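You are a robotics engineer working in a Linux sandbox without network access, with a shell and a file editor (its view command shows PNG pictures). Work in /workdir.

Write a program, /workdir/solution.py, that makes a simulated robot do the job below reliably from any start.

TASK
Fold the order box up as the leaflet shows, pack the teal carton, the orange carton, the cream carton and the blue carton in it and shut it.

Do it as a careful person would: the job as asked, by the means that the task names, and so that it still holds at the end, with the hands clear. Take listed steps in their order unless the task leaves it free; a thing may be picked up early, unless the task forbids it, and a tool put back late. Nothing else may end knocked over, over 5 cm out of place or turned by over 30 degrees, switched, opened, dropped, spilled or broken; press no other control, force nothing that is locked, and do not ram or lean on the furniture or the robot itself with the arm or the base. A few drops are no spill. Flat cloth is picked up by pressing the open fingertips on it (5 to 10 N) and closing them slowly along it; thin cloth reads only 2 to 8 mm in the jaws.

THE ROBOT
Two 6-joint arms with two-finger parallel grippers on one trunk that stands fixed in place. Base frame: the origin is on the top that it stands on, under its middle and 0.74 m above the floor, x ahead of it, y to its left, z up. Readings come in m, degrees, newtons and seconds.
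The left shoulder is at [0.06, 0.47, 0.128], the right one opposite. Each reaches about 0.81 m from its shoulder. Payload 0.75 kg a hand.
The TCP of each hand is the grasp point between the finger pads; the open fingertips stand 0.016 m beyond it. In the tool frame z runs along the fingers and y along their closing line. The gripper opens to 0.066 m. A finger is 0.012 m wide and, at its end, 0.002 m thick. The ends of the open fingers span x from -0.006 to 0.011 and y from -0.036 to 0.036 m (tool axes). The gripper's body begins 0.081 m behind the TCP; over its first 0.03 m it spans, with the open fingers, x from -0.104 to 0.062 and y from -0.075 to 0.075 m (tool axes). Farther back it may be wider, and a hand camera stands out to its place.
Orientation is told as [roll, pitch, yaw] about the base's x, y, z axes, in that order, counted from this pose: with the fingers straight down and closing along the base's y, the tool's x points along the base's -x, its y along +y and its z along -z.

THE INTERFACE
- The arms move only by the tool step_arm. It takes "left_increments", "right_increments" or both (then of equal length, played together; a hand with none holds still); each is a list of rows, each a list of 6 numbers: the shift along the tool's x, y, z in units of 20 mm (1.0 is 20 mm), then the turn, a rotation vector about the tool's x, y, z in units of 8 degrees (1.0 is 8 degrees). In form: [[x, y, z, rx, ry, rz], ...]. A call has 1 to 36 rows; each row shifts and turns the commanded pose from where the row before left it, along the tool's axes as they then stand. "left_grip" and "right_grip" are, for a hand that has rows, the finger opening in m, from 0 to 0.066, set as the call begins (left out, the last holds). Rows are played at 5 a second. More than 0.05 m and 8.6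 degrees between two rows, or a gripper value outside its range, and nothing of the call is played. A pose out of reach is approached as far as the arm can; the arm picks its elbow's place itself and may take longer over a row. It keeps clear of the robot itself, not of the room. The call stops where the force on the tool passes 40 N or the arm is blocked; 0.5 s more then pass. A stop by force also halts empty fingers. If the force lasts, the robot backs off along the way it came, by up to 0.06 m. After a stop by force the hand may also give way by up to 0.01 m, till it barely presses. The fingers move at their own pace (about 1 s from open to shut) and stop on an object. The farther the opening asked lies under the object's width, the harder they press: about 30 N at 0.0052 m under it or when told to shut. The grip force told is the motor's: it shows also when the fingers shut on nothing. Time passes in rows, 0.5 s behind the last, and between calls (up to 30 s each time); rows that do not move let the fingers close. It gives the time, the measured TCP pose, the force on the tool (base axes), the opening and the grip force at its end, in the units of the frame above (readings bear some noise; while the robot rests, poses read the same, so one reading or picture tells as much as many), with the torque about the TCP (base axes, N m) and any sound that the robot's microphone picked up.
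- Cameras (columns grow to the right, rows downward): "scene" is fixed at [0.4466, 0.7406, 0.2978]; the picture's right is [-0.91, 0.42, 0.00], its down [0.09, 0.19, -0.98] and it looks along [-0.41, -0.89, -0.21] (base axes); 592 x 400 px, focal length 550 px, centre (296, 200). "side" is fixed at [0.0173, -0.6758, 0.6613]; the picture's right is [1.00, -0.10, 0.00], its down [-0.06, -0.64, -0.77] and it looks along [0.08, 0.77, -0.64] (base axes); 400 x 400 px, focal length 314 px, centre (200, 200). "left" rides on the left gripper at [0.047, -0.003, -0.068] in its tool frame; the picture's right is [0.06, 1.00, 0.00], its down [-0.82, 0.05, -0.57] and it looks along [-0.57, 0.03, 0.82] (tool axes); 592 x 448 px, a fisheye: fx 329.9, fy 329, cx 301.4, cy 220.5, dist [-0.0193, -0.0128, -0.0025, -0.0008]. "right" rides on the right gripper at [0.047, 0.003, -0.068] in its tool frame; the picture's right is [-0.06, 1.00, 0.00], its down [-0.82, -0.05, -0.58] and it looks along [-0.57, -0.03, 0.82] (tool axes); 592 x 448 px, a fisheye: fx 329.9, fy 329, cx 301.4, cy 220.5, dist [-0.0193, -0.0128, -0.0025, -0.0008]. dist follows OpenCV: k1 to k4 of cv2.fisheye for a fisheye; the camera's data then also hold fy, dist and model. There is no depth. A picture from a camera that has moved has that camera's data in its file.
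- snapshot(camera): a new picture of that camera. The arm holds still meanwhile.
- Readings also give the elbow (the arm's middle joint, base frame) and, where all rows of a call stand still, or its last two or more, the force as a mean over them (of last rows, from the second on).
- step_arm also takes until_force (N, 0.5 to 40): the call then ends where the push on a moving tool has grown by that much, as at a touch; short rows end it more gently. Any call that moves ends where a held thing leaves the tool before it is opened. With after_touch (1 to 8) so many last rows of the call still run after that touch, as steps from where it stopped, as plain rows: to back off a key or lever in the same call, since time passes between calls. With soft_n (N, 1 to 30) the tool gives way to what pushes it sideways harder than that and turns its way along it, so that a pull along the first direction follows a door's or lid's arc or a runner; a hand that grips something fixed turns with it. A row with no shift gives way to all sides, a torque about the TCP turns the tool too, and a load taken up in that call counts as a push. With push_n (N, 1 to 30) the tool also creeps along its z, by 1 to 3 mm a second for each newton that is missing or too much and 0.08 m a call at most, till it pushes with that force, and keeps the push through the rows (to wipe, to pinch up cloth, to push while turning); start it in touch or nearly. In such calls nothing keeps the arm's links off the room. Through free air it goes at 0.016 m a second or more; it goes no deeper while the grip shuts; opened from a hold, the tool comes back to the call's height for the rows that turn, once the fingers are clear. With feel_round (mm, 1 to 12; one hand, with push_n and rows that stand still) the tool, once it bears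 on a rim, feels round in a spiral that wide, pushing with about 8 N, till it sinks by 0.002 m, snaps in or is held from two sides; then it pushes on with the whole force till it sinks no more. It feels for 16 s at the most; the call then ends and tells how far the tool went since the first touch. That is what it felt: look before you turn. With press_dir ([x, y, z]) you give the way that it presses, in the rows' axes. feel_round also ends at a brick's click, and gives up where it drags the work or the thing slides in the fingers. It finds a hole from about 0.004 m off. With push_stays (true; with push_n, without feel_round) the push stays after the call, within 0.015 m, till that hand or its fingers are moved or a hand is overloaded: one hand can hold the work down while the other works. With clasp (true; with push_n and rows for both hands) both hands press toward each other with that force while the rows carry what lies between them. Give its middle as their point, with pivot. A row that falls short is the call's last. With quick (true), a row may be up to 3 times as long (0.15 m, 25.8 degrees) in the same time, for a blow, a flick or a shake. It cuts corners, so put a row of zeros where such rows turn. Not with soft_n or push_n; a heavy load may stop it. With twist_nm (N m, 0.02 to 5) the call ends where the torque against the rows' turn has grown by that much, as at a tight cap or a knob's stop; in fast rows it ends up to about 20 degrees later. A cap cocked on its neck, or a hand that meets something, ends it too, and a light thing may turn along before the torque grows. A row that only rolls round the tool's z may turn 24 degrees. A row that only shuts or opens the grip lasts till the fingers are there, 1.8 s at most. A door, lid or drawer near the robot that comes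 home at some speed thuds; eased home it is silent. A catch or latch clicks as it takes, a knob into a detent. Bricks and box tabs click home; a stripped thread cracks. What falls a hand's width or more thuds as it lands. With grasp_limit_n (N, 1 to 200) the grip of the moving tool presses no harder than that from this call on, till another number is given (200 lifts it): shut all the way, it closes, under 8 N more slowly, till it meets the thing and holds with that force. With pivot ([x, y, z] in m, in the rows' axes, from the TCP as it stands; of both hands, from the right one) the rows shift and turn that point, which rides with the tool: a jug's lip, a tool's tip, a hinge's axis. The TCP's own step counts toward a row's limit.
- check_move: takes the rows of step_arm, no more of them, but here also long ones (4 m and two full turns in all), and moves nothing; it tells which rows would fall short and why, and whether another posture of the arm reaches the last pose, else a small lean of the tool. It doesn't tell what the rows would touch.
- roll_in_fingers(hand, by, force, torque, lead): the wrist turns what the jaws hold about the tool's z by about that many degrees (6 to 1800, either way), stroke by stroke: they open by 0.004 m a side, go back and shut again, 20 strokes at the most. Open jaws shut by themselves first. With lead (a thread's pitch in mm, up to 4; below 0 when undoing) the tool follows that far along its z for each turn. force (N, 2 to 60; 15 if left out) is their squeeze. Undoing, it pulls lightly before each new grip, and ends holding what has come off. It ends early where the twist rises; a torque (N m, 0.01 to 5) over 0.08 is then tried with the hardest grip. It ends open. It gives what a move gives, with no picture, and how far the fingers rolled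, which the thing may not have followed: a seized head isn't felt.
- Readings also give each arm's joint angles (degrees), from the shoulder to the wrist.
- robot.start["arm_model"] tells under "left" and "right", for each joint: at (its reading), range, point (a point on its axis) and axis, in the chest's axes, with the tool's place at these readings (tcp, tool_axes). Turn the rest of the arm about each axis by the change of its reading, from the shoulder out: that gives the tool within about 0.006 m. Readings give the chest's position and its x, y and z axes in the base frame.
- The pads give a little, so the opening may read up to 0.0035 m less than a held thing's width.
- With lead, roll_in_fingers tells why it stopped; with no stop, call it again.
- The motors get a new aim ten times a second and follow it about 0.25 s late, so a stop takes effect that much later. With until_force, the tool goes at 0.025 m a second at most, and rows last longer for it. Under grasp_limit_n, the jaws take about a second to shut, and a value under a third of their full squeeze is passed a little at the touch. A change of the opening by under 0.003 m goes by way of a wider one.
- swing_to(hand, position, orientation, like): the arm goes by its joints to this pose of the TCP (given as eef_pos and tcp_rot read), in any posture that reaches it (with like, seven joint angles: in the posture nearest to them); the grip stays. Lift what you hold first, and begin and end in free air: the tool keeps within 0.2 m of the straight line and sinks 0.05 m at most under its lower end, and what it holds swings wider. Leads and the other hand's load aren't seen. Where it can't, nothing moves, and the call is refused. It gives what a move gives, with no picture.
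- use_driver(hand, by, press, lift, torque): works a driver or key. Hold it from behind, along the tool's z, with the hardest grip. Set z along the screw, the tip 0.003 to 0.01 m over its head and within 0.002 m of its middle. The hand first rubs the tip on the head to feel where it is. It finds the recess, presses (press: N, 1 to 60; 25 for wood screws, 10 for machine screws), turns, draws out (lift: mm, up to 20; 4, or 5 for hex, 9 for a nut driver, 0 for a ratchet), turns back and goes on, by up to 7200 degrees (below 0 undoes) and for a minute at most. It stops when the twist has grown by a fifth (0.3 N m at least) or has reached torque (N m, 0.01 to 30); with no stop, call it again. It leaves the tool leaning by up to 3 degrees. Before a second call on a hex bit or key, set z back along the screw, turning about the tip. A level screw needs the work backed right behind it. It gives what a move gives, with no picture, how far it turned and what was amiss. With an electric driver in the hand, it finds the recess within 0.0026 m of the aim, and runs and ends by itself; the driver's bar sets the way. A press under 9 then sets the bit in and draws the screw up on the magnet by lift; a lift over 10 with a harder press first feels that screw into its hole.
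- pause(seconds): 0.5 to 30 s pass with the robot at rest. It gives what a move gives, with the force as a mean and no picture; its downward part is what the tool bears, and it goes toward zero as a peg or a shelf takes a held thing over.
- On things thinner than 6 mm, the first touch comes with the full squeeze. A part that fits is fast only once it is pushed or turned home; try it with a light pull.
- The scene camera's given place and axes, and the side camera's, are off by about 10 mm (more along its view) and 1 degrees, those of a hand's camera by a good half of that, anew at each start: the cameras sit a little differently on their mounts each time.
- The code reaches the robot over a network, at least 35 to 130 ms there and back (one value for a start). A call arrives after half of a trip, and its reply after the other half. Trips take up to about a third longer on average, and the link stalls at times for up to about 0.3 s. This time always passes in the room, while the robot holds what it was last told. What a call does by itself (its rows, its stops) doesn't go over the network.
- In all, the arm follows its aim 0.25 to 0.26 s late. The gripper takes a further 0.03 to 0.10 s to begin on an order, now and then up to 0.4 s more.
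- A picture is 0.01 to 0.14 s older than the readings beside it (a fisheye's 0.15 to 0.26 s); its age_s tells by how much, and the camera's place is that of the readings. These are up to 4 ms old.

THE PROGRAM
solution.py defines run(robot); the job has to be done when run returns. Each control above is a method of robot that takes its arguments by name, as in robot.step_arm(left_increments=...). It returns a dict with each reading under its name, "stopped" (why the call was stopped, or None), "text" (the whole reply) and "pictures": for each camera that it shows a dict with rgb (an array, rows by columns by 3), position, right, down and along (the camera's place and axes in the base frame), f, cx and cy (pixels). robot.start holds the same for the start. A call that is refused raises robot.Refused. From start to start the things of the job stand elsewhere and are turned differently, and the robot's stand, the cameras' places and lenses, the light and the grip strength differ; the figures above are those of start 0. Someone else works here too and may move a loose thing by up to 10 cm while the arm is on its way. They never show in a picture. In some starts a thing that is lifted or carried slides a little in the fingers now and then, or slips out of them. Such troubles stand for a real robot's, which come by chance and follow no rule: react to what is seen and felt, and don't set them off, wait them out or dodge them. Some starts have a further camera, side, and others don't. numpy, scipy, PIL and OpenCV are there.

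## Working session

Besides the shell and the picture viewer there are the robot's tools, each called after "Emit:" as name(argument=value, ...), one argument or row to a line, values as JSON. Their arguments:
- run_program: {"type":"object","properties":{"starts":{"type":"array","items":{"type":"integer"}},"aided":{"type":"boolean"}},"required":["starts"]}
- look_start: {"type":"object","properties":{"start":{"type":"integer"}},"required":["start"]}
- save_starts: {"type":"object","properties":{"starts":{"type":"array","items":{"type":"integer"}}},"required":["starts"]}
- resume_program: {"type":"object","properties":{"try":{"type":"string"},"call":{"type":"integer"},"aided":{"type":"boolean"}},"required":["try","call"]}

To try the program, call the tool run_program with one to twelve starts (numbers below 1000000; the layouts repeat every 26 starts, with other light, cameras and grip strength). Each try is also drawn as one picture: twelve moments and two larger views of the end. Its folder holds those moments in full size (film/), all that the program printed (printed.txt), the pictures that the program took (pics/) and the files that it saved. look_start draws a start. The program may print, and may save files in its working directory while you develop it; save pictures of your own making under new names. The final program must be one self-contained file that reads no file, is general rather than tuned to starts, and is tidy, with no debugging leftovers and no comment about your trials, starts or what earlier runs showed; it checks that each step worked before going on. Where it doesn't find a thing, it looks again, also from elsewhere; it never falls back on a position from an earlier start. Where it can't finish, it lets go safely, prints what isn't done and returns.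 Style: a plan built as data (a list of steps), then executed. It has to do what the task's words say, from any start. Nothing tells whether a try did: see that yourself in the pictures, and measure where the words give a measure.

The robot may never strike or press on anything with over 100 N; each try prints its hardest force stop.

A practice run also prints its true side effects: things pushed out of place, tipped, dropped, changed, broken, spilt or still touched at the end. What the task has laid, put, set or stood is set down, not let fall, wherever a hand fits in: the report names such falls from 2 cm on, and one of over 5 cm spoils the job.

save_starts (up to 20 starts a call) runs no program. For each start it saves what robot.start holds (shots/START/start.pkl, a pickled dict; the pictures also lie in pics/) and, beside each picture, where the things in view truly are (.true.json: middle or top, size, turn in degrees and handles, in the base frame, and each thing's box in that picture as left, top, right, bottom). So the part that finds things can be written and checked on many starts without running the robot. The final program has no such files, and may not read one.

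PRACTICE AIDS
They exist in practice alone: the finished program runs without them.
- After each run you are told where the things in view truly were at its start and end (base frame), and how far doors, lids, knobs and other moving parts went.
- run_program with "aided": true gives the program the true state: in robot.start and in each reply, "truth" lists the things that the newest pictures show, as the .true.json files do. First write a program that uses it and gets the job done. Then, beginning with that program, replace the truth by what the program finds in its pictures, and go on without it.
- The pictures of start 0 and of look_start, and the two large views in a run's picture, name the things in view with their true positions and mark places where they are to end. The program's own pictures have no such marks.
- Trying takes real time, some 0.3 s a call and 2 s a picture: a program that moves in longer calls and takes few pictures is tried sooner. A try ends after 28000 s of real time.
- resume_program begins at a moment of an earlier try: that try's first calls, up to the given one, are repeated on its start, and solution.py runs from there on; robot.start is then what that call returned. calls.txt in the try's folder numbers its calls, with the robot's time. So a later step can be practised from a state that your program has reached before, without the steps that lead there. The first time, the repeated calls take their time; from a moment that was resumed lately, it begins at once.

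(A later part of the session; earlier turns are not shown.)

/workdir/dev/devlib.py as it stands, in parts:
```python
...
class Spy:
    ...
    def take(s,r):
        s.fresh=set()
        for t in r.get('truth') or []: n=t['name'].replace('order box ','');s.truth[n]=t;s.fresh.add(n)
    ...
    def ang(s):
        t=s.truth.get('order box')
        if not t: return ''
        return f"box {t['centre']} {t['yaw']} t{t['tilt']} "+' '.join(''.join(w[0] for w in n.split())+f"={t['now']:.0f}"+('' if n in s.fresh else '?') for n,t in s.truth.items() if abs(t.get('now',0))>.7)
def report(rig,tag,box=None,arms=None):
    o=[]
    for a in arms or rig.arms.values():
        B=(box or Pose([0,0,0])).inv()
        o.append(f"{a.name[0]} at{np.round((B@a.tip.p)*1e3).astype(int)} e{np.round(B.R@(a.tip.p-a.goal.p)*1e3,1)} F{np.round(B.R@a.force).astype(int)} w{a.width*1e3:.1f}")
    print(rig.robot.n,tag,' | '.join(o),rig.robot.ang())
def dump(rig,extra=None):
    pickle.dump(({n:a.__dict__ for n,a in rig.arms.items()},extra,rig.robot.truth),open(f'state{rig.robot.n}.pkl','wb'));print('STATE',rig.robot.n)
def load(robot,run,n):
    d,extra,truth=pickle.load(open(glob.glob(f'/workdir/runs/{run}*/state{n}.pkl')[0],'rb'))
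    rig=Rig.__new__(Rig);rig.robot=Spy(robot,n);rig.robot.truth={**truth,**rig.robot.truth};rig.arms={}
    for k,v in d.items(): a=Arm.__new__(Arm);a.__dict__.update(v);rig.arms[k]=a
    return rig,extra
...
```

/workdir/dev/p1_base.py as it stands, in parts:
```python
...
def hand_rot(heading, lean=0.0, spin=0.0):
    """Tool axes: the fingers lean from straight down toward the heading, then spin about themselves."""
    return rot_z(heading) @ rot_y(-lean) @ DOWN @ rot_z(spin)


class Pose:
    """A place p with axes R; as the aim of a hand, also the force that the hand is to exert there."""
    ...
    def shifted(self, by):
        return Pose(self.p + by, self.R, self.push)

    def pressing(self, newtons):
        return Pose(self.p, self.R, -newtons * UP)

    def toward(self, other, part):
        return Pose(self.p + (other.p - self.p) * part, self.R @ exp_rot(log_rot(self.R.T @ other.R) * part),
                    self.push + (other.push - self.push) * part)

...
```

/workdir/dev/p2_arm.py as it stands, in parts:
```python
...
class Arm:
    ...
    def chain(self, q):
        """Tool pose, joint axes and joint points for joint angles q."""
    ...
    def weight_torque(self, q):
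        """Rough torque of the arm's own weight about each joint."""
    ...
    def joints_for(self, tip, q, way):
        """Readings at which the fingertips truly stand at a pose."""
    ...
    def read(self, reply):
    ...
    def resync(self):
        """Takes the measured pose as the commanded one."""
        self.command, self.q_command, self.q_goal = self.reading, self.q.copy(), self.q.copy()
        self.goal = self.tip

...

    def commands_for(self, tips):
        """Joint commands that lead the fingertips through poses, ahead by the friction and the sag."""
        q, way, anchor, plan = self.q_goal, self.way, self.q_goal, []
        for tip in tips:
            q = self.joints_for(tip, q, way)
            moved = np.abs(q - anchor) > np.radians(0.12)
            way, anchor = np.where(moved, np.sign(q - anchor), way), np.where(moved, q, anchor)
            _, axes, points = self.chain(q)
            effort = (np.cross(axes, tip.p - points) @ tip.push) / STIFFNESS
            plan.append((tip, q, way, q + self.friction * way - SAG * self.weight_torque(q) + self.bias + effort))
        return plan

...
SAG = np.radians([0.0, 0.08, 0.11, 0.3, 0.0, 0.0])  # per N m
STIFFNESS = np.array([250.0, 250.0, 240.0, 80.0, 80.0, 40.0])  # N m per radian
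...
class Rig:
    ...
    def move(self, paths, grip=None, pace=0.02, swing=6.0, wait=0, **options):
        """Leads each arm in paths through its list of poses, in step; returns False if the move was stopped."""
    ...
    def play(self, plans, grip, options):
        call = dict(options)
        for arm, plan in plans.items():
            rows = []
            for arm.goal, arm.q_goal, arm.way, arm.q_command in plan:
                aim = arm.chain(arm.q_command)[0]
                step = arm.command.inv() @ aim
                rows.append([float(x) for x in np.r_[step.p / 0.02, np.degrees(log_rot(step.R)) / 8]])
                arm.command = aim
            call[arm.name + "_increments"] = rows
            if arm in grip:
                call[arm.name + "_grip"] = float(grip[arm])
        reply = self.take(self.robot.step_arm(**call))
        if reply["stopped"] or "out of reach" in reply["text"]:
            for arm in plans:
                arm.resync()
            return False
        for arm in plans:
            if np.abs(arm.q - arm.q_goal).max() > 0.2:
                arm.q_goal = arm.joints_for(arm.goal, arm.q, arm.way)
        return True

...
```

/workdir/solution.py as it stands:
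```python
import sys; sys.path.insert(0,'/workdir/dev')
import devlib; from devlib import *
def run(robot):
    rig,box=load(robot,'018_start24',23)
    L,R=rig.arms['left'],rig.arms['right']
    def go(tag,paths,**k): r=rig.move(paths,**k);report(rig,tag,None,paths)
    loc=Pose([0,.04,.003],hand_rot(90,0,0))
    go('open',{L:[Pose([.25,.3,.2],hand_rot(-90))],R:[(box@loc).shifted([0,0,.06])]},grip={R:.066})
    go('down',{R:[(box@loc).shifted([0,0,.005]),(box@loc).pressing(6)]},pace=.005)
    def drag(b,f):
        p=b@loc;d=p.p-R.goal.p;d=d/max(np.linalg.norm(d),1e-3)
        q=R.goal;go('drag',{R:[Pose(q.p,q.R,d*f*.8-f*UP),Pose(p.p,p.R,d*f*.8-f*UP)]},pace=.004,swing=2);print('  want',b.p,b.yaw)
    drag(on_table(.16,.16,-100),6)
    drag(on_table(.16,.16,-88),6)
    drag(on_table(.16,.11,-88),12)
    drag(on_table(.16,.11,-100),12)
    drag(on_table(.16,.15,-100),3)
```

Emit:
resume_program(
  try="018_start24",
  call=23,
  aided=true,
)

```text
start 24: the program crashed; ended at 28 s after 0 calls; force stops 0; side effects: none; picture: runs/019_start24/film.png
truly, at the start (base frame, m): order box middle [0.165, 0.116, 0.002], turned -100.0 degrees; teal carton middle [0.073, -0.147, 0.014], turned -93.0 degrees; order box inside top [0.167, 0.116, 0.003], turned -100.0 degrees; orange carton middle [0.064, -0.226, 0.013], turned -99.0 degrees; cream carton middle [0.165, -0.157, 0.013], turned -99.0 degrees; blue carton middle [0.156, -0.237, 0.014], turned -93.0 degrees; order box left back ear middle [0.28, 0.218, 0.002], turned to 0.0 degrees (shut 90.0, open 0.0); order box left lid wing middle [0.37, 0.191, 0.002], turned to 0.0 degrees (shut 90.0, open 0.0); order box left side middle [0.186, 0.235, 0.002], turned to 0.0 degrees (shut 90.0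, open 0.0); order box left front ear middle [0.09, 0.252, 0.002], turned to -0.0 degrees (shut 90.0, open 0.0); order box lid middle [0.348, 0.084, 0.002], turned to 0.0 degrees (shut 90.0, open 0.0); order box back wall middle [0.259, 0.099, 0.002], turned to -0.0 degrees (shut 90.0, open 0.0)
truly, at the end (base frame, m): order box middle [0.165, 0.116, 0.002], turned -100.0 degrees; teal carton middle [0.073, -0.147, 0.014], turned -93.0 degrees; order box inside top [0.167, 0.116, 0.003], turned -100.0 degrees; orange carton middle [0.064, -0.226, 0.013], turned -99.0 degrees; cream carton middle [0.165, -0.157, 0.013], turned -99.0 degrees; blue carton middle [0.156, -0.237, 0.014], turned -93.0 degrees; order box left back ear middle [0.28, 0.218, 0.002], turned to 0.0 degrees (shut 90.0, open 0.0); order box right back ear middle [0.238, -0.019, 0.002], turned to 0.0 degrees (shut 90.0, open 0.0); order box left lid wing middle [0.37, 0.191, 0.002], turned to 0.0 degrees (shut 90.0, open 0.0); order box right lid wing middle [0.332, -0.025, 0.002], turned to 0.0 degrees (shut 90.0, open 0.0); order box left side middle [0.186, 0.235, 0.002], turned to 0.0 degrees (shut 90.0, open 0.0); order box right side middle [0.144, -0.003, 0.002], turned to 0.0 degrees (shut 90.0, open 0.0); order box back wall middle [0.259, 0.099, 0.002], turned to -0.0 degrees (shut 90.0, open 0.0); order box lid middle [0.348, 0.084, 0.002], turned to 0.0 degrees (shut 90.0, open 0.0); picking tray middle [0.116, -0.192, 0.006], turned -96.0 degrees; order box left front ear middle [0.09, 0.252, 0.002], turned to -0.0 degrees (shut 90.0, open 0.0)
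truly, parts that move: order box left back ear turns from 90 (shut) to 0 (open) degrees: 0 at the start, 0 to 0 on the way, 0 at the end; order box left lid wing turns from 90 (shut) to 0 (open) degrees: 0 at the start, 0 to 0 on the way, 0 at the end; order box left side turns from 90 (shut) to 0 (open) degrees: 0 at the start, 0 to 0 on the way, 0 at the end; order box left front ear turns from 90 (shut) to 0 (open) degrees: -0 at the start, -0 to -0 on the way, -0 at the end; order box lid turns from 90 (shut) to 0 (open) degrees: 0 at the start, 0 to 0 on the way, 0 at the end; order box back wall turns from 90 (shut) to 0 (open) degrees: -0 at the start, -0 to -0 on the way, -0 at the end; order box front wall turns from 90 (shut) to 0 (open) degrees: -0 at the start, -0 to -0 on the way, -0 at the end; order box wall top turns from 90 (shut) to 0 (open) degrees: -0 at the start, -0 to -0 on the way, -0 at the end
Traceback (most recent call last):
  File "solution.py", line 8, in run
    go('open',{L:[Pose([.25,.3,.2],hand_rot(-90))],R:[(box@loc).shifted([0,0,.06])]},grip={R:.066})
    ~~^^^^^^^^^^^^^^^^^^^^^^^^^^^^^^^^^^^^^^^^^^^^^^^^^^^^^^^^^^^^^^^^^^^^^^^^^^^^^^^^^^^^^^^^^^^^^
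  File "solution.py", line 6, in go
    def go(tag,paths,**k): r=rig.move(paths,**k);report(rig,tag,None,paths)
                             ~~~~~~~~^^^^^^^^^^^
  File "/workdir/dev/p2_arm.py", line 158, in move
    plans = {arm: arm.commands_for(tips[arm] + [last[arm]] * wait) for arm in paths}
                  ~~~~~~~~~~~~~~~~^^^^^^^^^^^^^^^^^^^^^^^^^^^^^^^^
  File "/workdir/dev/p2_arm.py", line 110, in commands_for
    q = self.joints_for(tip, q, way)
  File "/workdir/dev/p2_arm.py", line 79, in joints_for
    raise Trouble(f"the {self.name} arm does not reach {np.round(tip.p, 3)} (joints {np.degrees(q).round()})")
devlib.Trouble: the right arm does not reach [0.2  0.11 0.06] (joints [76. 61. 17.  1. 99. 87.])
```

```bash
cd /workdir; python3 - <<'E'
s=open('solution.py').read()
s=s.replace("L,R=rig.arms['left'],rig.arms['right']","R,L=rig.arms['left'],rig.arms['right']").replace("L:[Pose([.25,.3,.2],hand_rot(-90))]","L:[Pose([.25,-.25,.2],hand_rot(90))]")
open('solution.py','w').write(s)
E
```

```text
(no output)
```

Emit:
resume_program(
  try="018_start24",
  call=23,
  aided=true,
)

```text
start 24: the program ran to its end; ended at 47 s after 7 calls; force stops 0; side effects: order is still touched; picture: runs/020_start24/film.png
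truly, at the start (base frame, m): order box middle [0.165, 0.116, 0.002], turned -100.0 degrees; teal carton middle [0.073, -0.147, 0.014], turned -93.0 degrees; order box inside top [0.167, 0.116, 0.003], turned -100.0 degrees; orange carton middle [0.064, -0.226, 0.013], turned -99.0 degrees; cream carton middle [0.165, -0.157, 0.013], turned -99.0 degrees; blue carton middle [0.156, -0.237, 0.014], turned -93.0 degrees; order box left back ear middle [0.28, 0.218, 0.002], turned to 0.0 degrees (shut 90.0, open 0.0); order box left lid wing middle [0.37, 0.191, 0.002], turned to 0.0 degrees (shut 90.0, open 0.0); order box left side middle [0.186, 0.235, 0.002], turned to 0.0 degrees (shut 90.0, open 0.0); order box left front ear middle [0.09, 0.252, 0.002], turned to -0.0 degrees (shut 90.0, open 0.0); order box lid middle [0.348, 0.084, 0.002], turned to 0.0 degrees (shut 90.0, open 0.0); order box back wall middle [0.259, 0.099, 0.002], turned to -0.0 degrees (shut 90.0, open 0.0)
truly, at the end (base frame, m): order box middle [0.178, 0.141, 0.002], turned -99.0 degrees; teal carton middle [0.073, -0.147, 0.014], turned -93.0 degrees; order box inside top [0.179, 0.141, 0.003], turned -99.0 degrees; orange carton middle [0.064, -0.226, 0.013], turned -99.0 degrees; cream carton middle [0.165, -0.157, 0.013], turned -99.0 degrees; blue carton middle [0.156, -0.237, 0.014], turned -93.0 degrees; order box back wall middle [0.272, 0.125, 0.002], turned to 0.0 degrees (shut 90.0, open 0.0); order box left side middle [0.198, 0.26, 0.002], turned to 0.2 degrees (shut 90.0, open 0.0); order box front wall middle [0.083, 0.157, 0.002], turned to 0.0 degrees (shut 90.0, open 0.0); order box right side middle [0.158, 0.022, 0.002], turned to 0.3 degrees (shut 90.0,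 open 0.0); order box left back ear middle [0.291, 0.244, 0.002], turned to 0.2 degrees (shut 90.0, open 0.0); order box right back ear middle [0.252, 0.006, 0.002], turned to 0.2 degrees (shut 90.0, open 0.0); order box wall top middle [0.056, 0.161, 0.002], turned to 0.0 degrees (shut 90.0, open 0.0); order box lid middle [0.362, 0.11, 0.002], turned to -0.0 degrees (shut 90.0, open 0.0); order box left front ear middle [0.101, 0.276, 0.002], turned to -0.0 degrees (shut 90.0, open 0.0); order box right front ear middle [0.062, 0.038, 0.002], turned to 0.0 degrees (shut 90.0, open 0.0)
truly, parts that move: order box left back ear turns from 90 (shut) to 0 (open) degrees: 0 at the start, 0 to 0.2 on the way, 0.2 at the end; order box left lid wing turns from 90 (shut) to 0 (open) degrees: 0 at the start, 0 to 0.2 on the way, 0.2 at the end; order box left side turns from 90 (shut) to 0 (open) degrees: 0 at the start, 0 to 0.2 on the way, 0.2 at the end; order box left front ear turns from 90 (shut) to 0 (open) degrees: -0 at the start, -0 to -0 on the way, -0 at the end; order box lid turns from 90 (shut) to 0 (open) degrees: 0 at the start, -0.1 to 0 on the way, -0 at the end; order box back wall turns from 90 (shut) to 0 (open) degrees: -0 at the start, -0 to 0.1 on the way, 0 at the end; order box right back ear turns from 90 (shut) to 0 (open) degrees: 0 at the start, 0 to 0.2 on the way, 0.2 at the end; order box right lid wing turns from 90 (shut) to 0 (open) degrees: 0 at the start, 0 to 0 on the way, 0 at the end
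24 open r at[ 248 -249  200] e[-1.5  1.4 -0.4] F[4 7 2] w66.0 | l at[201 111  62] e[ 1.5  1.7 -0.5] F[-3 10  0] w66.0 box [0.165, 0.116, 0.002] -100.0 t0 
25 down l at[198 110   4] e[-1.1  1.2  1. ] F[ 2  0 15] w65.3 box [0.165, 0.116, 0.002] -100.0 t0 
26 drag l at[197 153   4] e[-2.1 -0.3  0.9] F[  2 -11   7] w66.0 box [0.164, 0.156, 0.002] -100.0 t0 
  want [0.16 0.16 0.  ] -100.0
27 drag l at[195 160   4] e[-5.  -1.8  0.9] F[  1 -10   8] w66.0 box [0.168, 0.163, 0.002] -100.0 t0 
  want [0.16 0.16 0.  ] -88.0
28 drag l at[204 108   4] e[ 4.2 -3.4  1.1] F[-3 16 18] w66.0 box [0.177, 0.111, 0.002] -99.0 t0 
  want [0.16 0.11 0.  ] -88.0
29 drag l at[199  98   4] e[-0.3 -4.8  1. ] F[-5 14 15] w66.0 box [0.179, 0.102, 0.002] -99.0 t0 
  want [0.16 0.11 0.  ] -100.0
30 drag l at[198 141   4] e[-1.6 -2.2  0.9] F[  2 -10   4] w66.0 box [0.178, 0.141, 0.002] -99.0 t0 
  want [0.16 0.15 0.  ] -100.0
```

```bash
cd /workdir
cat > dev/x_fold.py <<'E'
CREASE_TORQUE = 1.6  # N m per m of crease
def crease_frame(box, name, along=0.0):
    _, point, axis, _ = PANELS[name]
    inward = np.cross(axis, UP)
    return box @ Pose(point * [1, 1, 0] + np.abs(axis) * along, np.c_[inward, np.cross(UP, inward), UP])

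def finger(frame, x, z, lean, spin, width=0.0, push=(0, 0), skew=0.0, y=0.0):
    R = hand_rot(skew, lean, spin)
    return frame @ Pose(np.array([x, y, z]) + R[:, 1] * np.sign(spin) * width / 2, R, (push[0], 0, push[1]))

def on_arc(angle, radius, below):
    c, s = np.cos(np.radians(angle)), np.sin(np.radians(angle))
    return -radius * c - below * s, CARD / 2 + radius * s - below * c

def arc_force(angle, along, across):
    c, s = np.cos(np.radians(angle)), np.sin(np.radians(angle))
    return along * c + across * s, -along * s + across * c

class X:
    def __init__(s,rig,box): s.rig,s.box=rig,box;s.L,s.R=rig.arms['left'],rig.arms['right']
    def go(s,tag,paths,**k):
        r=s.rig.move(paths,**k);report(s.rig,tag,s.box,paths);return r
    def wait(s,t): s.rig.take(s.rig.robot.pause(seconds=t));print('  wait',s.rig.robot.ang())
    def P(s,u,v,z,hd,ln=0,sp=0,f=0): return (s.box@Pose([u,v,z],hand_rot(hd,ln,sp))).pressing(f)
    def over(s,aims,z=.09,grip=None):
        s.go('over',{a:[Pose([*a.goal.p[:2],max(z,a.goal.p[2])],a.goal.R),Pose([*p.p[:2],max(z,p.p[2])],p.R),p] for a,p in aims.items()},grip=grip,pace=.025)
    def press(s,a,p,f=15):
        s.go('hold',{a:[p.shifted([0,0,.006])]},pace=.01);s.go('hold',{a:[p.pressing(f)]},pace=.003)
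    def crack(s,a,C,L,spin,top=27,tq=.22,N=15,W=.04):
        F=lambda x,z,push=(0,0):finger(C,x,z,8,spin,W,push)
        s.go('down',{a:[F(-L-.006,.006)]},grip={a:W},pace=.01)
        s.go('down',{a:[F(-L-.006,0,(0,-3))]},pace=.003)
        s.go('edge',{a:[F(-L-.002,0,(8,-5)),F(-L,0,(N+2,-8))]},pace=.002,wait=1)
        s.go('crack',{a:[F(-L,0,(N,-2))]+[F(*on_arc(t,L,CARD/2),arc_force(t,N,tq/L*min(1,t/8))) for t in np.linspace(0,top,10)[1:]]},pace=.004)
        x,z=on_arc(top,L,CARD/2)
        s.go('off',{a:[F(x-.002,z),F(-L-.012,z)]},pace=.006)
    def fold(s,a,C,L,spin,top,skew=0,hold=10,tq=.18,W=.05,r=None,lean=45,back=45):
        F=lambda x,z,push=(0,0),ln=lean:finger(C,x,z,ln,spin,W,push,skew)
        r=r or L-.011
        s.go('scoop',{a:[F(-L-.012,.02),F(-L-.01,.004)]},grip={a:W},pace=.01)
        s.go('scoop',{a:[F(-L+.005,.004)]},pace=.004)
        s.go('fold',{a:[F(*on_arc(t,r+(L-.006-r)*max(0,1-(t-12)/40),.002),arc_force(t,0,tq/r)) for t in np.linspace(12,top,12)]},pace=.006)
        if hold: s.wait(hold)
        s.go('back',{a:[F(*on_arc(t,r,.002)) for t in np.linspace(top,back,5)[1:]]},pace=.012)
E
cat > solution.py <<'E'
import sys; sys.path.insert(0,'/workdir/dev')
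import devlib; from devlib import *
exec(open('/workdir/dev/x_fold.py').read())
def run(robot):
    rig,box=load(robot,'018_start24',23);x=X(rig,box);L,R=x.L,x.R
    for name,a,h,spin,skew,hp in (('left side',L,R,-90,-10,x.P(0,0,.0045,180+30,45,0)),('right side',R,L,90,25,x.P(0,0,.0045,-70,35,0))):
        C=crease_frame(box,name)
        x.over({a:finger(C,-.054,.03,8,spin,.04),h:hp.shifted([0,0,.03])},grip={a:.04,h:0})
        x.press(h,hp)
        x.crack(a,C,.048,spin)
        x.fold(a,C,.048,spin,132,skew,hold=10)
        x.go('up',{a:[a.goal.shifted(C.R@[-.02,0,0]),a.goal.shifted(C.R@[-.02,0,.06])],h:[h.goal.pressing(0).shifted([0,0,.07])]})
    dump(rig,box)
E
```

```text
(no output)
```

Emit:
resume_program(
  try="018_start24",
  call=23,
  aided=true,
)

```text
start 24: the program ran to its end; ended at 105 s after 28 calls; force stops 1, the hardest at 45 N; side effects: none; picture: runs/021_start24/film.png
truly, at the start (base frame, m): order box middle [0.165, 0.116, 0.002], turned -100.0 degrees; teal carton middle [0.073, -0.147, 0.014], turned -93.0 degrees; order box inside top [0.167, 0.116, 0.003], turned -100.0 degrees; orange carton middle [0.064, -0.226, 0.013], turned -99.0 degrees; cream carton middle [0.165, -0.157, 0.013], turned -99.0 degrees; blue carton middle [0.156, -0.237, 0.014], turned -93.0 degrees; order box left back ear middle [0.28, 0.218, 0.002], turned to 0.0 degrees (shut 90.0, open 0.0); order box left lid wing middle [0.37, 0.191, 0.002], turned to 0.0 degrees (shut 90.0, open 0.0); order box left side middle [0.186, 0.235, 0.002], turned to 0.0 degrees (shut 90.0, open 0.0); order box left front ear middle [0.09, 0.252, 0.002], turned to -0.0 degrees (shut 90.0, open 0.0); order box lid middle [0.348, 0.084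, 0.002], turned to 0.0 degrees (shut 90.0, open 0.0); order box back wall middle [0.259, 0.099, 0.002], turned to -0.0 degrees (shut 90.0, open 0.0)
truly, at the end (base frame, m): order box middle [0.165, 0.11, 0.002], turned -102.0 degrees; teal carton middle [0.073, -0.147, 0.014], turned -93.0 degrees; order box inside top [0.166, 0.109, 0.003], turned -102.0 degrees; orange carton middle [0.064, -0.226, 0.013], turned -99.0 degrees; cream carton middle [0.165, -0.157, 0.013], turned -99.0 degrees; blue carton middle [0.156, -0.237, 0.014], turned -93.0 degrees; order box back wall middle [0.258, 0.089, 0.002], turned to -0.0 degrees (shut 90.0, open 0.0); order box front wall middle [0.071, 0.13, 0.002], turned to 0.0 degrees (shut 90.0, open 0.0); order box left side middle [0.19, 0.226, 0.01], turned to 20.5 degrees (shut 90.0, open 0.0); order box right side middle [0.139, -0.008, 0.002], turned to 0.1 degrees (shut 90.0, open 0.0); order box wall top middle [0.044, 0.136, 0.002], turned to -0.0 degrees (shut 90.0, open 0.0); order box left back ear middle [0.283, 0.206, 0.01], turned to 0.1 degrees (shut 90.0, open 0.0); order box right back ear middle [0.232, -0.028, 0.002], turned to 0.1 degrees (shut 90.0, open 0.0); order box left front ear middle [0.095, 0.247, 0.01], turned to 0.0 degrees (shut 90.0, open 0.0); order box right front ear middle [0.044, 0.013, 0.002], turned to -0.0 degrees (shut 90.0, open 0.0); order box inner wall middle [0.018, 0.142, 0.002], turned to -0.0 degrees (shut 90.0, open 0.0)
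truly, parts that move: order box left back ear turns from 90 (shut) to 0 (open) degrees: 0 at the start, 0 to 0.1 on the way, 0.1 at the end; order box left lid wing turns from 90 (shut) to 0 (open) degrees: 0 at the start, 0 to 0 on the way, 0 at the end; order box left side turns from 90 (shut) to 0 (open) degrees: 0 at the start, 0 to 20.5 on the way, 20.5 at the end; order box left front ear turns from 90 (shut) to 0 (open) degrees: -0 at the start, -0 to -0 on the way, 0 at the end; order box lid turns from 90 (shut) to 0 (open) degrees: 0 at the start, 0 to 0 on the way, 0 at the end; order box back wall turns from 90 (shut) to 0 (open) degrees: -0 at the start, -0 to 0.1 on the way, -0 at the end; order box right back ear turns from 90 (shut) to 0 (open) degrees: 0 at the start, 0 to 0.1 on the way, 0.1 at the end; order box right lid wing turns from 90 (shut) to 0 (open) degrees: 0 at the start, 0 to 0 on the way, 0 at the end

30 crack l at[-108    4   29] e[12.   4.4  4.3] F[-2 -1 -4] w40.0 box [0.165, 0.116, 0.002] -100.0 t0 
31 off l at[-136   -1   24] e[ 0.5 -1.4 -0.3] F[ 7  4 -2] w40.0 box [0.165, 0.116, 0.002] -100.0 t0 
32 scoop l at[-137   -4   20] e[ 0.1 -0.8 -1.8] F[-3  1  9] w49.9 box [0.165, 0.116, 0.002] -100.0 t0 
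33 scoop l at[-127    0   20] e[-5.2  3.3 -1.7] F[-13  -6   6] w50.4 box [0.165, 0.116, 0.002] -100.0 t0 
  !! 34 ['stopped in row 13 (left hand): the force on the tool passed its limit at 45 N (the readings are from after the stop); the commanded pose is now the measured one']
34 fold l at[-105    7   55] e[0. 0. 0.] F[2 0 3] w53.8 box [0.164, 0.109, 0.002] -102.0 t0 ls=20
  wait box [0.164, 0.109, 0.002] -102.0 t0 ls=20
36 back l at[-108   -2   45] e[-1.4  1.   0.6] F[2 1 3] w51.0 box [0.164, 0.109, 0.002] -102.0 t0 ls=20
37 up l at[-127   -3  104] e[-0.7  0.5  0.5] F[ 2 -2 -6] w51.0 | r at[ -6   4 112] e[-5.9  4.4 37.1] F[-1 -1 -6] w0.0 box [0.164, 0.109, 0.002] -102.0 t0 ls=20
38 over r at[122   2  63] e[-8.2  2.  30.1] F[-2 -1  3] w40.0 | l at[ 1  0 36] e[0.6 0.4 1.5] F[0 2 4] w0.0 box [0.164, 0.109, 0.002] -102.0 t0 ls=20
39 hold l at[-1  0 11] e[-0.6 -0.4  0.6] F[0 1 4] w0.0 box [0.164, 0.109, 0.002] -102.0 t0 ls=20
40 hold l at[-1 -1  6] e[-0.8 -1.3  1.1] F[ 0  2 20] w0.0 box [0.164, 0.109, 0.002] -102.0 t0 ls=20
41 down r at[120   2  40] e[-10.9   1.9  30.7] F[-2  0  4] w40.0 box [0.164, 0.109, 0.002] -102.0 t0 ls=20
42 down r at[122   2  30] e[-9.1  2.  27.1] F[-1 -1  4] w40.0 box [0.164, 0.109, 0.002] -102.0 t0 ls=20
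43 edge r at[99  3 38] e[-26.    2.8  35.4] F[ 9 -1  1] w40.0 box [0.164, 0.109, 0.002] -102.0 t0 ls=20
44 crack r at[95  3 63] e[-25.    3.4  38.6] F[ 3 -1 -3] w40.0 box [0.164, 0.109, 0.002] -102.0 t0 ls=20
45 off r at[125   3  52] e[-11.4   3.   27. ] F[-11   0  -1] w40.0 box [0.164, 0.109, 0.002] -102.0 t0 ls=20
46 scoop r at[128  -5  51] e[-10.7   2.4  29.8] F[ 1 -1  2] w50.1 box [0.164, 0.109, 0.002] -102.0 t0 ls=20
47 scoop r at[114  -6  52] e[-9.9  1.6 30.6] F[ 8 -1  2] w50.1 box [0.164, 0.109, 0.002] -102.0 t0 ls=20
48 fold r at[49 -4 79] e[-8.1  3.4 31.2] F[8 0 2] w50.1 box [0.164, 0.109, 0.002] -102.0 t0 ls=20
  wait box [0.164, 0.109, 0.002] -102.0 t0 ls=20
50 back r at[99 -6 73] e[-9.3  1.3 28.9] F[-11   1  -3] w50.1 box [0.164, 0.109, 0.002] -102.0 t0 ls=20
51 up r at[123  -3 131] e[-5.3  4.2 26.7] F[-1  0 -6] w50.1 | l at[ 0  2 73] e[ 0.2  1.7 -1.8] F[-1  0 -5] w0.0 box [0.165, 0.11, 0.002] -102.0 t0 ls=20
STATE 51
```

```bash
cd /workdir; head -12 runs/021_start24/printed.txt
```

```text
24 over l at[-131   -2   34] e[-0.3 -2.4  1.4] F[1 0 5] w40.0 | r at[ 0  3 37] e[0.4 2.5 2.7] F[-2 -1  3] w0.0 box [0.165, 0.116, 0.002] -100.0 t0 
25 hold r at[ 0  3 12] e[0.4 3.  1.9] F[-2  0  4] w0.0 box [0.165, 0.116, 0.002] -100.0 t0 
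26 hold r at[2 3 6] e[1.8 2.6 1.8] F[ 4  0 19] w0.0 box [0.165, 0.116, 0.002] -100.0 t0 
27 down l at[-131   -1    9] e[-0.2 -0.7  0.3] F[0 1 4] w40.0 box [0.165, 0.116, 0.002] -100.0 t0 
28 down l at[-131   -1    4] e[-0.6 -1.4  1.2] F[-1  2 17] w40.2 box [0.165, 0.116, 0.002] -100.0 t0 
29 edge l at[-123    1    4] e[2.  0.8 1.3] F[-18 -12  17] w41.6 box [0.165, 0.116, 0.002] -100.0 t0 
30 crack l at[-108    4   29] e[12.   4.4  4.3] F[-2 -1 -4] w40.0 box [0.165, 0.116, 0.002] -100.0 t0 
31 off l at[-136   -1   24] e[ 0.5 -1.4 -0.3] F[ 7  4 -2] w40.0 box [0.165, 0.116, 0.002] -100.0 t0 
32 scoop l at[-137   -4   20] e[ 0.1 -0.8 -1.8] F[-3  1  9] w49.9 box [0.165, 0.116, 0.002] -100.0 t0 
33 scoop l at[-127    0   20] e[-5.2  3.3 -1.7] F[-13  -6   6] w50.4 box [0.165, 0.116, 0.002] -100.0 t0 
  !! 34 ['stopped in row 13 (left hand): the force on the tool passed its limit at 45 N (the readings are from after the stop); the commanded pose is now the measured one']
34 fold l at[-105    7   55] e[0. 0. 0.] F[2 0 3] w53.8 box [0.164, 0.109, 0.002] -102.0 t0 ls=20
```

```bash
cd /workdir; python3 - <<'E'
s=open('/workdir/dev/p2_arm.py').read()
s=s.replace('''            for arm in plans:
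                arm.resync()
            return False''','''            for arm in self.arms.values() if reply["stopped"] else plans:
                arm.resync()
            return False''')
old=s[s.index("        q, way, anchor, plan = self.q_goal"):s.index("        return plan")]
new='''        q, way, anchor, plan = self.q_goal, self.way, self.q_goal + self.effort(self.goal, self.q_goal), []
        for tip in tips:
            q = self.joints_for(tip, q, way)
            led = q + self.effort(tip, q)
            moved = np.abs(led - anchor) > np.radians(0.12)
            way, anchor = np.where(moved, np.sign(led - anchor), way), np.where(moved, led, anchor)
            plan.append((tip, q, way, led + self.friction * way - SAG * self.weight_torque(q) + self.bias))
'''
s=s.replace(old,new)
s=s.replace('''    def commands_for(self, tips):''','''    def effort(self, tip, q):
        """How far the soft joints have to be led on for the fingertips to exert their push."""
        _, axes, points = self.chain(q)
        return np.cross(axes, tip.p - points) @ tip.push / STIFFNESS

    def commands_for(self, tips):''')
open('/workdir/dev/p2_arm.py','w').write(s)
d=open('dev/devlib.py').read()
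d=d.replace('w{a.width*1e3:.1f}")','w{a.width*1e3:.1f} g{a.squeeze:.1f}")')
open('dev/devlib.py','w').write(d)
x=open('dev/x_fold.py').read()
old=x[x.index("        s.go('down',{a:[F(-L-.006,0,(0,-3))]}"):x.index("        x,z=on_arc(top")]
new='''        s.go('down',{a:[F(-L-.005,0,(0,-2))]},pace=.003)
        low=lambda:(C.inv()@(a.tip@np.array([0,-np.sign(spin)*a.width/2,0])))
        z0=low()[2];gauge=lambda:(a.width-W)*5500
        fx,fz=12,-6
        for k in range(12):
            s.go('edge',{a:[F(-L,0,(fx,fz)).toward(a.goal,.5),F(-L,0,(fx,fz))]},pace=.002);p=low();print('     ',round(fx),round(fz),p*1e3,(p[2]-z0)*1e3)
            if gauge()<N-2: d=min(6,N+1-gauge());fx+=d;fz-=.3*d
            elif p[2]-z0>.0012: break
            else: fz+=3
        for t0,t1 in ((0,9),(9,18),(18,top)):
            pts=[]
            for t in np.linspace(t0,t1,4)[1:]:
                f=np.array(arc_force(t,N,tq/L*min(1,t/8)))+[fx-N,fz];pts.append(F(*on_arc(t,L,CARD/2),f))
            s.go('crack',{a:pts},pace=.004);print('     ',round(fx),round(fz),low()*1e3)
            fx+=np.clip(N-gauge(),-3,4)
'''
open('dev/x_fold.py','w').write(x.replace(old,new))
E
```

```text
(no output)
```

Emit:
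resume_program(
  try="018_start24",
  call=23,
  aided=true,
)

```text
start 24: the program ran to its end; ended at 124 s after 48 calls; force stops 1, the hardest at 40 N; side effects: none; picture: runs/022_start24/film.png
truly, at the start (base frame, m): order box middle [0.165, 0.116, 0.002], turned -100.0 degrees; teal carton middle [0.073, -0.147, 0.014], turned -93.0 degrees; order box inside top [0.167, 0.116, 0.003], turned -100.0 degrees; orange carton middle [0.064, -0.226, 0.013], turned -99.0 degrees; cream carton middle [0.165, -0.157, 0.013], turned -99.0 degrees; blue carton middle [0.156, -0.237, 0.014], turned -93.0 degrees; order box left back ear middle [0.28, 0.218, 0.002], turned to 0.0 degrees (shut 90.0, open 0.0); order box left lid wing middle [0.37, 0.191, 0.002], turned to 0.0 degrees (shut 90.0, open 0.0); order box left side middle [0.186, 0.235, 0.002], turned to 0.0 degrees (shut 90.0, open 0.0); order box left front ear middle [0.09, 0.252, 0.002], turned to -0.0 degrees (shut 90.0, open 0.0); order box lid middle [0.348, 0.084, 0.002], turned to 0.0 degrees (shut 90.0, open 0.0); order box back wall middle [0.259, 0.099, 0.002], turned to -0.0 degrees (shut 90.0, open 0.0)
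truly, at the end (base frame, m): order box middle [0.157, 0.142, 0.002], turned -93.0 degrees; teal carton middle [0.073, -0.147, 0.014], turned -93.0 degrees; order box inside top [0.158, 0.142, 0.003], turned -93.0 degrees; orange carton middle [0.064, -0.226, 0.013], turned -99.0 degrees; cream carton middle [0.165, -0.157, 0.013], turned -99.0 degrees; blue carton middle [0.156, -0.237, 0.014], turned -93.0 degrees; order box back wall middle [0.252, 0.136, 0.002], turned to -0.1 degrees (shut 90.0, open 0.0); order box right side middle [0.15, 0.022, 0.009], turned to 16.9 degrees (shut 90.0, open 0.0); order box left side middle [0.162, 0.243, 0.025], turned to 77.5 degrees (shut 90.0, open 0.0); order box front wall middle [0.061, 0.147, 0.002], turned to 0.6 degrees (shut 90.0, open 0.0); order box right back ear middle [0.245, 0.017, 0.009], turned to 0.1 degrees (shut 90.0, open 0.0); order box right front ear middle [0.053, 0.028, 0.009], turned to 0.0 degrees (shut 90.0, open 0.0); order box left back ear middle [0.257, 0.238, 0.025], turned to 0.0 degrees (shut 90.0, open 0.0); order box wall top middle [0.034, 0.148, 0.002], turned to 0.0 degrees (shut 90.0, open 0.0); order box left front ear middle [0.065, 0.248, 0.025], turned to 0.0 degrees (shut 90.0, open 0.0); order box inner wall middle [0.007, 0.15, 0.002], turned to 0.0 degrees (shut 90.0, open 0.0)
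truly, parts that move: order box left back ear turns from 90 (shut) to 0 (open) degrees: 0 at the start, 0 to 0.1 on the way, 0 at the end; order box left lid wing turns from 90 (shut) to 0 (open) degrees: 0 at the start, 0 to 0 on the way, 0 at the end; order box left side turns from 90 (shut) to 0 (open) degrees: 0 at the start, 0 to 132.9 on the way, 77.5 at the end; order box left front ear turns from 90 (shut) to 0 (open) degrees: -0 at the start, -0 to -0 on the way, 0 at the end; order box lid turns from 90 (shut) to 0 (open) degrees: 0 at the start, 0 to 0 on the way, 0 at the end; order box back wall turns from 90 (shut) to 0 (open) degrees: -0 at the start, -0.1 to 0.1 on the way, -0.1 at the end; order box right back ear turns from 90 (shut) to 0 (open) degrees: 0 at the start, 0 to 0.1 on the way, 0.1 at the end; order box right lid wing turns from 90 (shut) to 0 (open) degrees: 0 at the start, 0 to 0 on the way, 0 at the end
] -101.0 t0 ls=78
      12 -6 [-50.59  -1.09  -0.02] 0.39494985943418043
56 edge r at[126   1   3] e[ 1.2  1.3 -0.2] F[24 -1 11] w42.8 g9.4 box [0.166, 0.113, 0.002] -101.0 t0 ls=78
      17 -7 [-50.59  -1.11  -0.39] 0.02878339881268177
57 edge r at[125   2   3] e[0.4 1.6 0.2] F[21 -1  0] w42.5 g8.0 box [0.166, 0.114, 0.002] -101.0 t0 ls=78
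      17 -4 [-49.59  -1.44  -0.05] 0.3696717791153059
58 edge r at[125   2   3] e[-0.1  1.8  0.4] F[19  0 -2] w42.6 g9.0 box [0.166, 0.114, 0.002] -101.0 t0 ls=78
      17 -1 [-49.18  -1.52   0.11] 0.5323831764965847
59 edge r at[124   2   3] e[-0.9  2.   0.5] F[12  0 -3] w42.9 g9.4 box [0.167, 0.115, 0.002] -101.0 t0 ls=78
      17 2 [-48.55  -1.75   0.11] 0.5298953850898245
60 edge r at[124   2   4] e[-1.1  2.   1. ] F[23 -1 -6] w42.9 g9.6 box [0.167, 0.115, 0.002] -101.0 t0 ls=78 rs=1
      17 5 [-48.33  -1.78   0.65] 1.0727445136983564
61 edge r at[123   2   5] e[-1.6  1.8  1.8] F[20  0 -8] w43.2 g10.1 box [0.167, 0.115, 0.002] -101.0 t0 ls=78 rs=2
      17 8 [-47.93  -1.65   1.38] 1.7935824125187616
62 crack r at[121   2  14] e[-3.3  2.1  3.5] F[23  1 -8] w43.4 g11.3 box [0.167, 0.116, 0.002] -101.0 t0 ls=78 rs=12
      17 8 [-46.02  -1.89  10.54]
63 crack r at[102   2  37] e[-20.7   1.8  18.8] F[ 0  0 -6] w40.0 g0.0 box [0.167, 0.116, 0.002] -101.0 t0 ls=78 rs=4
      14 8 [-25.08  -1.62  32.08]
64 crack r at[96  2 43] e[-24.1   1.8  18.3] F[ 1  1 -5] w40.0 g0.2 box [0.167, 0.116, 0.002] -101.0 t0 ls=78 rs=4
      18 8 [-19.    -1.58  38.24]
65 off r at[136   1  23] e[-0.8  1.4 -1.7] F[-12   0  -1] w40.0 g0.1 box [0.167, 0.116, 0.002] -101.0 t0 ls=78 rs=4
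66 scoop r at[139  -6  21] e[ 0.1  1.5 -0.4] F[ 0 -1  3] w50.1 g0.1 box [0.167, 0.116, 0.002] -101.0 t0 ls=78 rs=4
67 scoop r at[127  -5  19] e[ 3.3  2.7 -2.2] F[12  0  2] w50.3 g0.8 box [0.167, 0.116, 0.002] -101.0 t0 ls=78 rs=7
  !! 68 ['stopped in row 12 (right hand): the force on the tool passed its limit at 40 N (the readings are from after the stop); the commanded pose is now the measured one']
68 fold r at[112  -6  40] e[0. 0. 0.] F[-5  1 -2] w54.3 g0.9 box [0.167, 0.116, 0.002] -101.0 t0 ls=78 rs=38 rfe=-2
  wait box [0.167, 0.117, 0.002] -101.0 t0 ls=78 rs=36 rfe=-3
70 back r at[104  -6  55] e[-3.7  1.8 10.8] F[-10   0  -2] w51.7 g0.1 box [0.157, 0.142, 0.002] -93.0 t0 ls=78 rs=17
71 up r at[126  -1 115] e[-2.2  6.1 11. ] F[ 0  0 -6] w51.7 g0.0 | l at[-3  0 79] e[2.3 1.9 2.5] F[-1 -1 -6] w0.0 g22.5 box [0.157, 0.142, 0.002] -93.0 t0 ls=78 rs=17
STATE 71
```

```bash
cd /workdir; head -c 4500 runs/022_start24/printed.txt | sed 's/box \[0.165, 0.116, 0.002\] -100.0 t0//'
```

```text
24 over l at[-131   -1   34] e[-0.5 -1.4  1.5] F[0 1 5] w40.0 g0.0 | r at[ 0  4 37] e[0.2 4.1 2.6] F[-1 -1  4] w0.0 g24.0  
25 hold r at[ 0  2 12] e[0.4 2.4 1.9] F[-1  0  5] w0.0 g24.2  
26 hold r at[2 2 6] e[2.4 1.9 1.8] F[ 7  0 18] w0.0 g23.9  
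27 down l at[-130   -2    9] e[ 0.4 -1.6  0.2] F[2 1 4] w40.0 g0.1  
28 down l at[-130   -2    4] e[-0.6 -2.   1.4] F[ 0  0 17] w40.3 g0.8  
29 edge l at[-129   -1    4] e[-3.8 -1.3  1.2] F[-22 -10  24] w42.0 g6.3  
      12 -6 [-52.85  -1.84   1.24] -0.06915696569703657
30 edge l at[-123    0    4] e[ 2.2 -0.3  1.3] F[-20 -11  18] w41.9 g6.7  
      17 -7 [-46.77  -0.7    1.07] -0.23894196644064009
31 edge l at[-122    0    4] e[2.9 0.1 1.7] F[-19  -7  24] w42.9 g9.7  
      23 -9 [-46.51  -0.34   1.29] -0.012340935469124913
32 edge l at[-122    0    5] e[3.  0.1 1.8] F[-17  -7   7] w42.9 g9.3  
      23 -6 [-46.42  -0.24   1.33] 0.0273801332773241
33 edge l at[-122    0    5] e[3.  0.2 1.8] F[-17  -7   7] w42.6 g10.0  
      23 -3 [-46.28  -0.18   1.41] 0.09934833535493086
34 edge l at[-122    0    5] e[3.  0.3 1.8] F[-15  -3   0] w42.8 g8.8  
      23 0 [-46.34  -0.13   1.44] 0.13395062849363157
35 edge l at[-122    1    5] e[3.1 0.8 2.1] F[-17  -6  -3] w42.8 g8.9  
      23 3 [-46.26   0.36   1.71] 0.4012272706937227
36 edge l at[-121    1    5] e[3.7 1.4 2.2] F[-15  -3  -2] w43.0 g9.6 box [0.165, 0.115, 0.002] -100.0 t0 
      23 6 [-45.77   0.98   1.71] 0.40060176113204626
37 edge l at[-121    1    5] e[3.5 1.4 2.3] F[-18  -7  -9] w42.9 g9.4 box [0.165, 0.115, 0.002] -100.0 t0 
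      23 9 [-45.86   0.94   1.81] 0.5038862428589017
38 edge l at[-121    2    6] e[3.5 1.8 2.8] F[-17  -5  -8] w43.0 g9.1 box [0.165, 0.115, 0.002] -100.0 t0 ls=1
      23 12 [-45.93   1.34   2.31] 0.9986305675449467
39 edge l at[-121    3    6] e[3.9 2.5 3.5] F[-19  -5  -6] w43.2 g10.1 box [0.166, 0.115, 0.002] -101.0 t0 ls=2
      23 15 [-45.68   1.93   2.92] 1.6100348390608652
40 crack l at[-120    4   15] e[4.6 4.3 4.5] F[-20  -8 -11] w42.9 g9.1 box [0.166, 0.114, 0.002] -101.0 t0 ls=12
      23 15 [-44.39   3.87  11.31]
41 crack l at[-98  13  35] e[24.9 12.7 17.2] F[-2  1 -5] w40.0 g0.0 box [0.166, 0.114, 0.002] -101.0 t0 ls=2
      22 15 [-20.86  12.63  30.37]
42 crack l at[-93  13  42] e[27.6 12.6 17.4] F[-1  1 -6] w40.0 g0.1 box [0.166, 0.114, 0.002] -101.0 t0 ls=2
      26 15 [-15.51  12.26  37.41]
43 off l at[-135    0   24] e[ 2.2 -0.2 -1.1] F[ 8  5 -2] w40.0 g0.0 box [0.166, 0.114, 0.002] -101.0 t0 ls=2
44 scoop l at[-137   -5   21] e[ 0.4 -1.5 -1.2] F[-1  2  4] w50.1 g0.1 box [0.166, 0.115, 0.002] -101.0 t0 ls=2
45 scoop l at[-126   -4   20] e[-4.3 -0.6 -1.8] F[-14  -9   8] w50.2 g1.4 box [0.166, 0.115, 0.002] -101.0 t0 ls=2
46 fold l at[-57  -2  48] e[-1.1  0.7  0.2] F[-7 -6  4] w49.9 g0.1 box [0.166, 0.115, 0.002] -101.0 t0 ls=130
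  wait box [0.167, 0.115, 0.002] -101.0 t0 ls=133
48 back l at[-108   -2   44] e[-1.7  1.  -0. ] F[3 1 4] w50.1 g0.1 box [0.167, 0.115, 0.002] -101.0 t0 ls=78
49 up l at[-129   -4  104] e[-2.6 -0.7 -0.4] F[ 1 -1 -6] w50.1 g0.0 | r at[ 1  6 68] e[ 1.1  5.8 -6.4] F[-1  1 -6] w0.0 g23.2 box [0.166, 0.113, 0.002] -101.0 t0 ls=78
50 over r at[130  -1  35] e[-0.6 -0.8  2. ] F[-1 -1  4] w40.0 g0.0 | l at[ 0 -1 35] e[-0.4 -1.3  0.9] F[1 2 3] w0.0 g23.3 box [0.166, 0.113, 0.002] -101.0 t0 ls=78
51 hold l at[ 0 -1 11] e[-0.4 -1.2  0.2] F[0 2 5] w0.0 g23.6 box [0.166, 0.113, 0.002] -101.0 t0 ls=78
52 hold l at[-1 -2  6] e[-1.2 -1.6  1.5] F[-3 -1 22] w0.0 g23.5 box [0.166, 0.113, 0.002] -101.0 t0 ls=78
53 down r at[131   0  10] e[ 0.7 -0.3  1.4] F[-1 -1  4] w40.0 g0.1 box [0.166, 0.113, 0.002] -101.0 t0 ls=78
54 down r at[131   1   2] e[ 1.5  1.  -0.4] F[0 1 8] w40.0 g0.3 box [0.166, 0.113, 0.002] -101.0 t0 ls=78
55 edge r at[126   1   3] e[1.6 1.2 0.1] F[25  0  8] w42.0 g6.5 box [0.166, 0.113, 0.002] -101.0 t0 ls=78
      12 -6 [-50.59  -1.09  -0.02] 0.39494985943418043
56 edge r at[126   1   3] e[ 1.2  1.3 -0.2] F[24 -1 11] w42.8 g9.4 box [0.166, 0.113, 0.002] -101.0 t0 ls=78
      17 -7 [-50.59  -1.11  -0.39] 0.02878339881268177
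57 edge r at[125   2 
```

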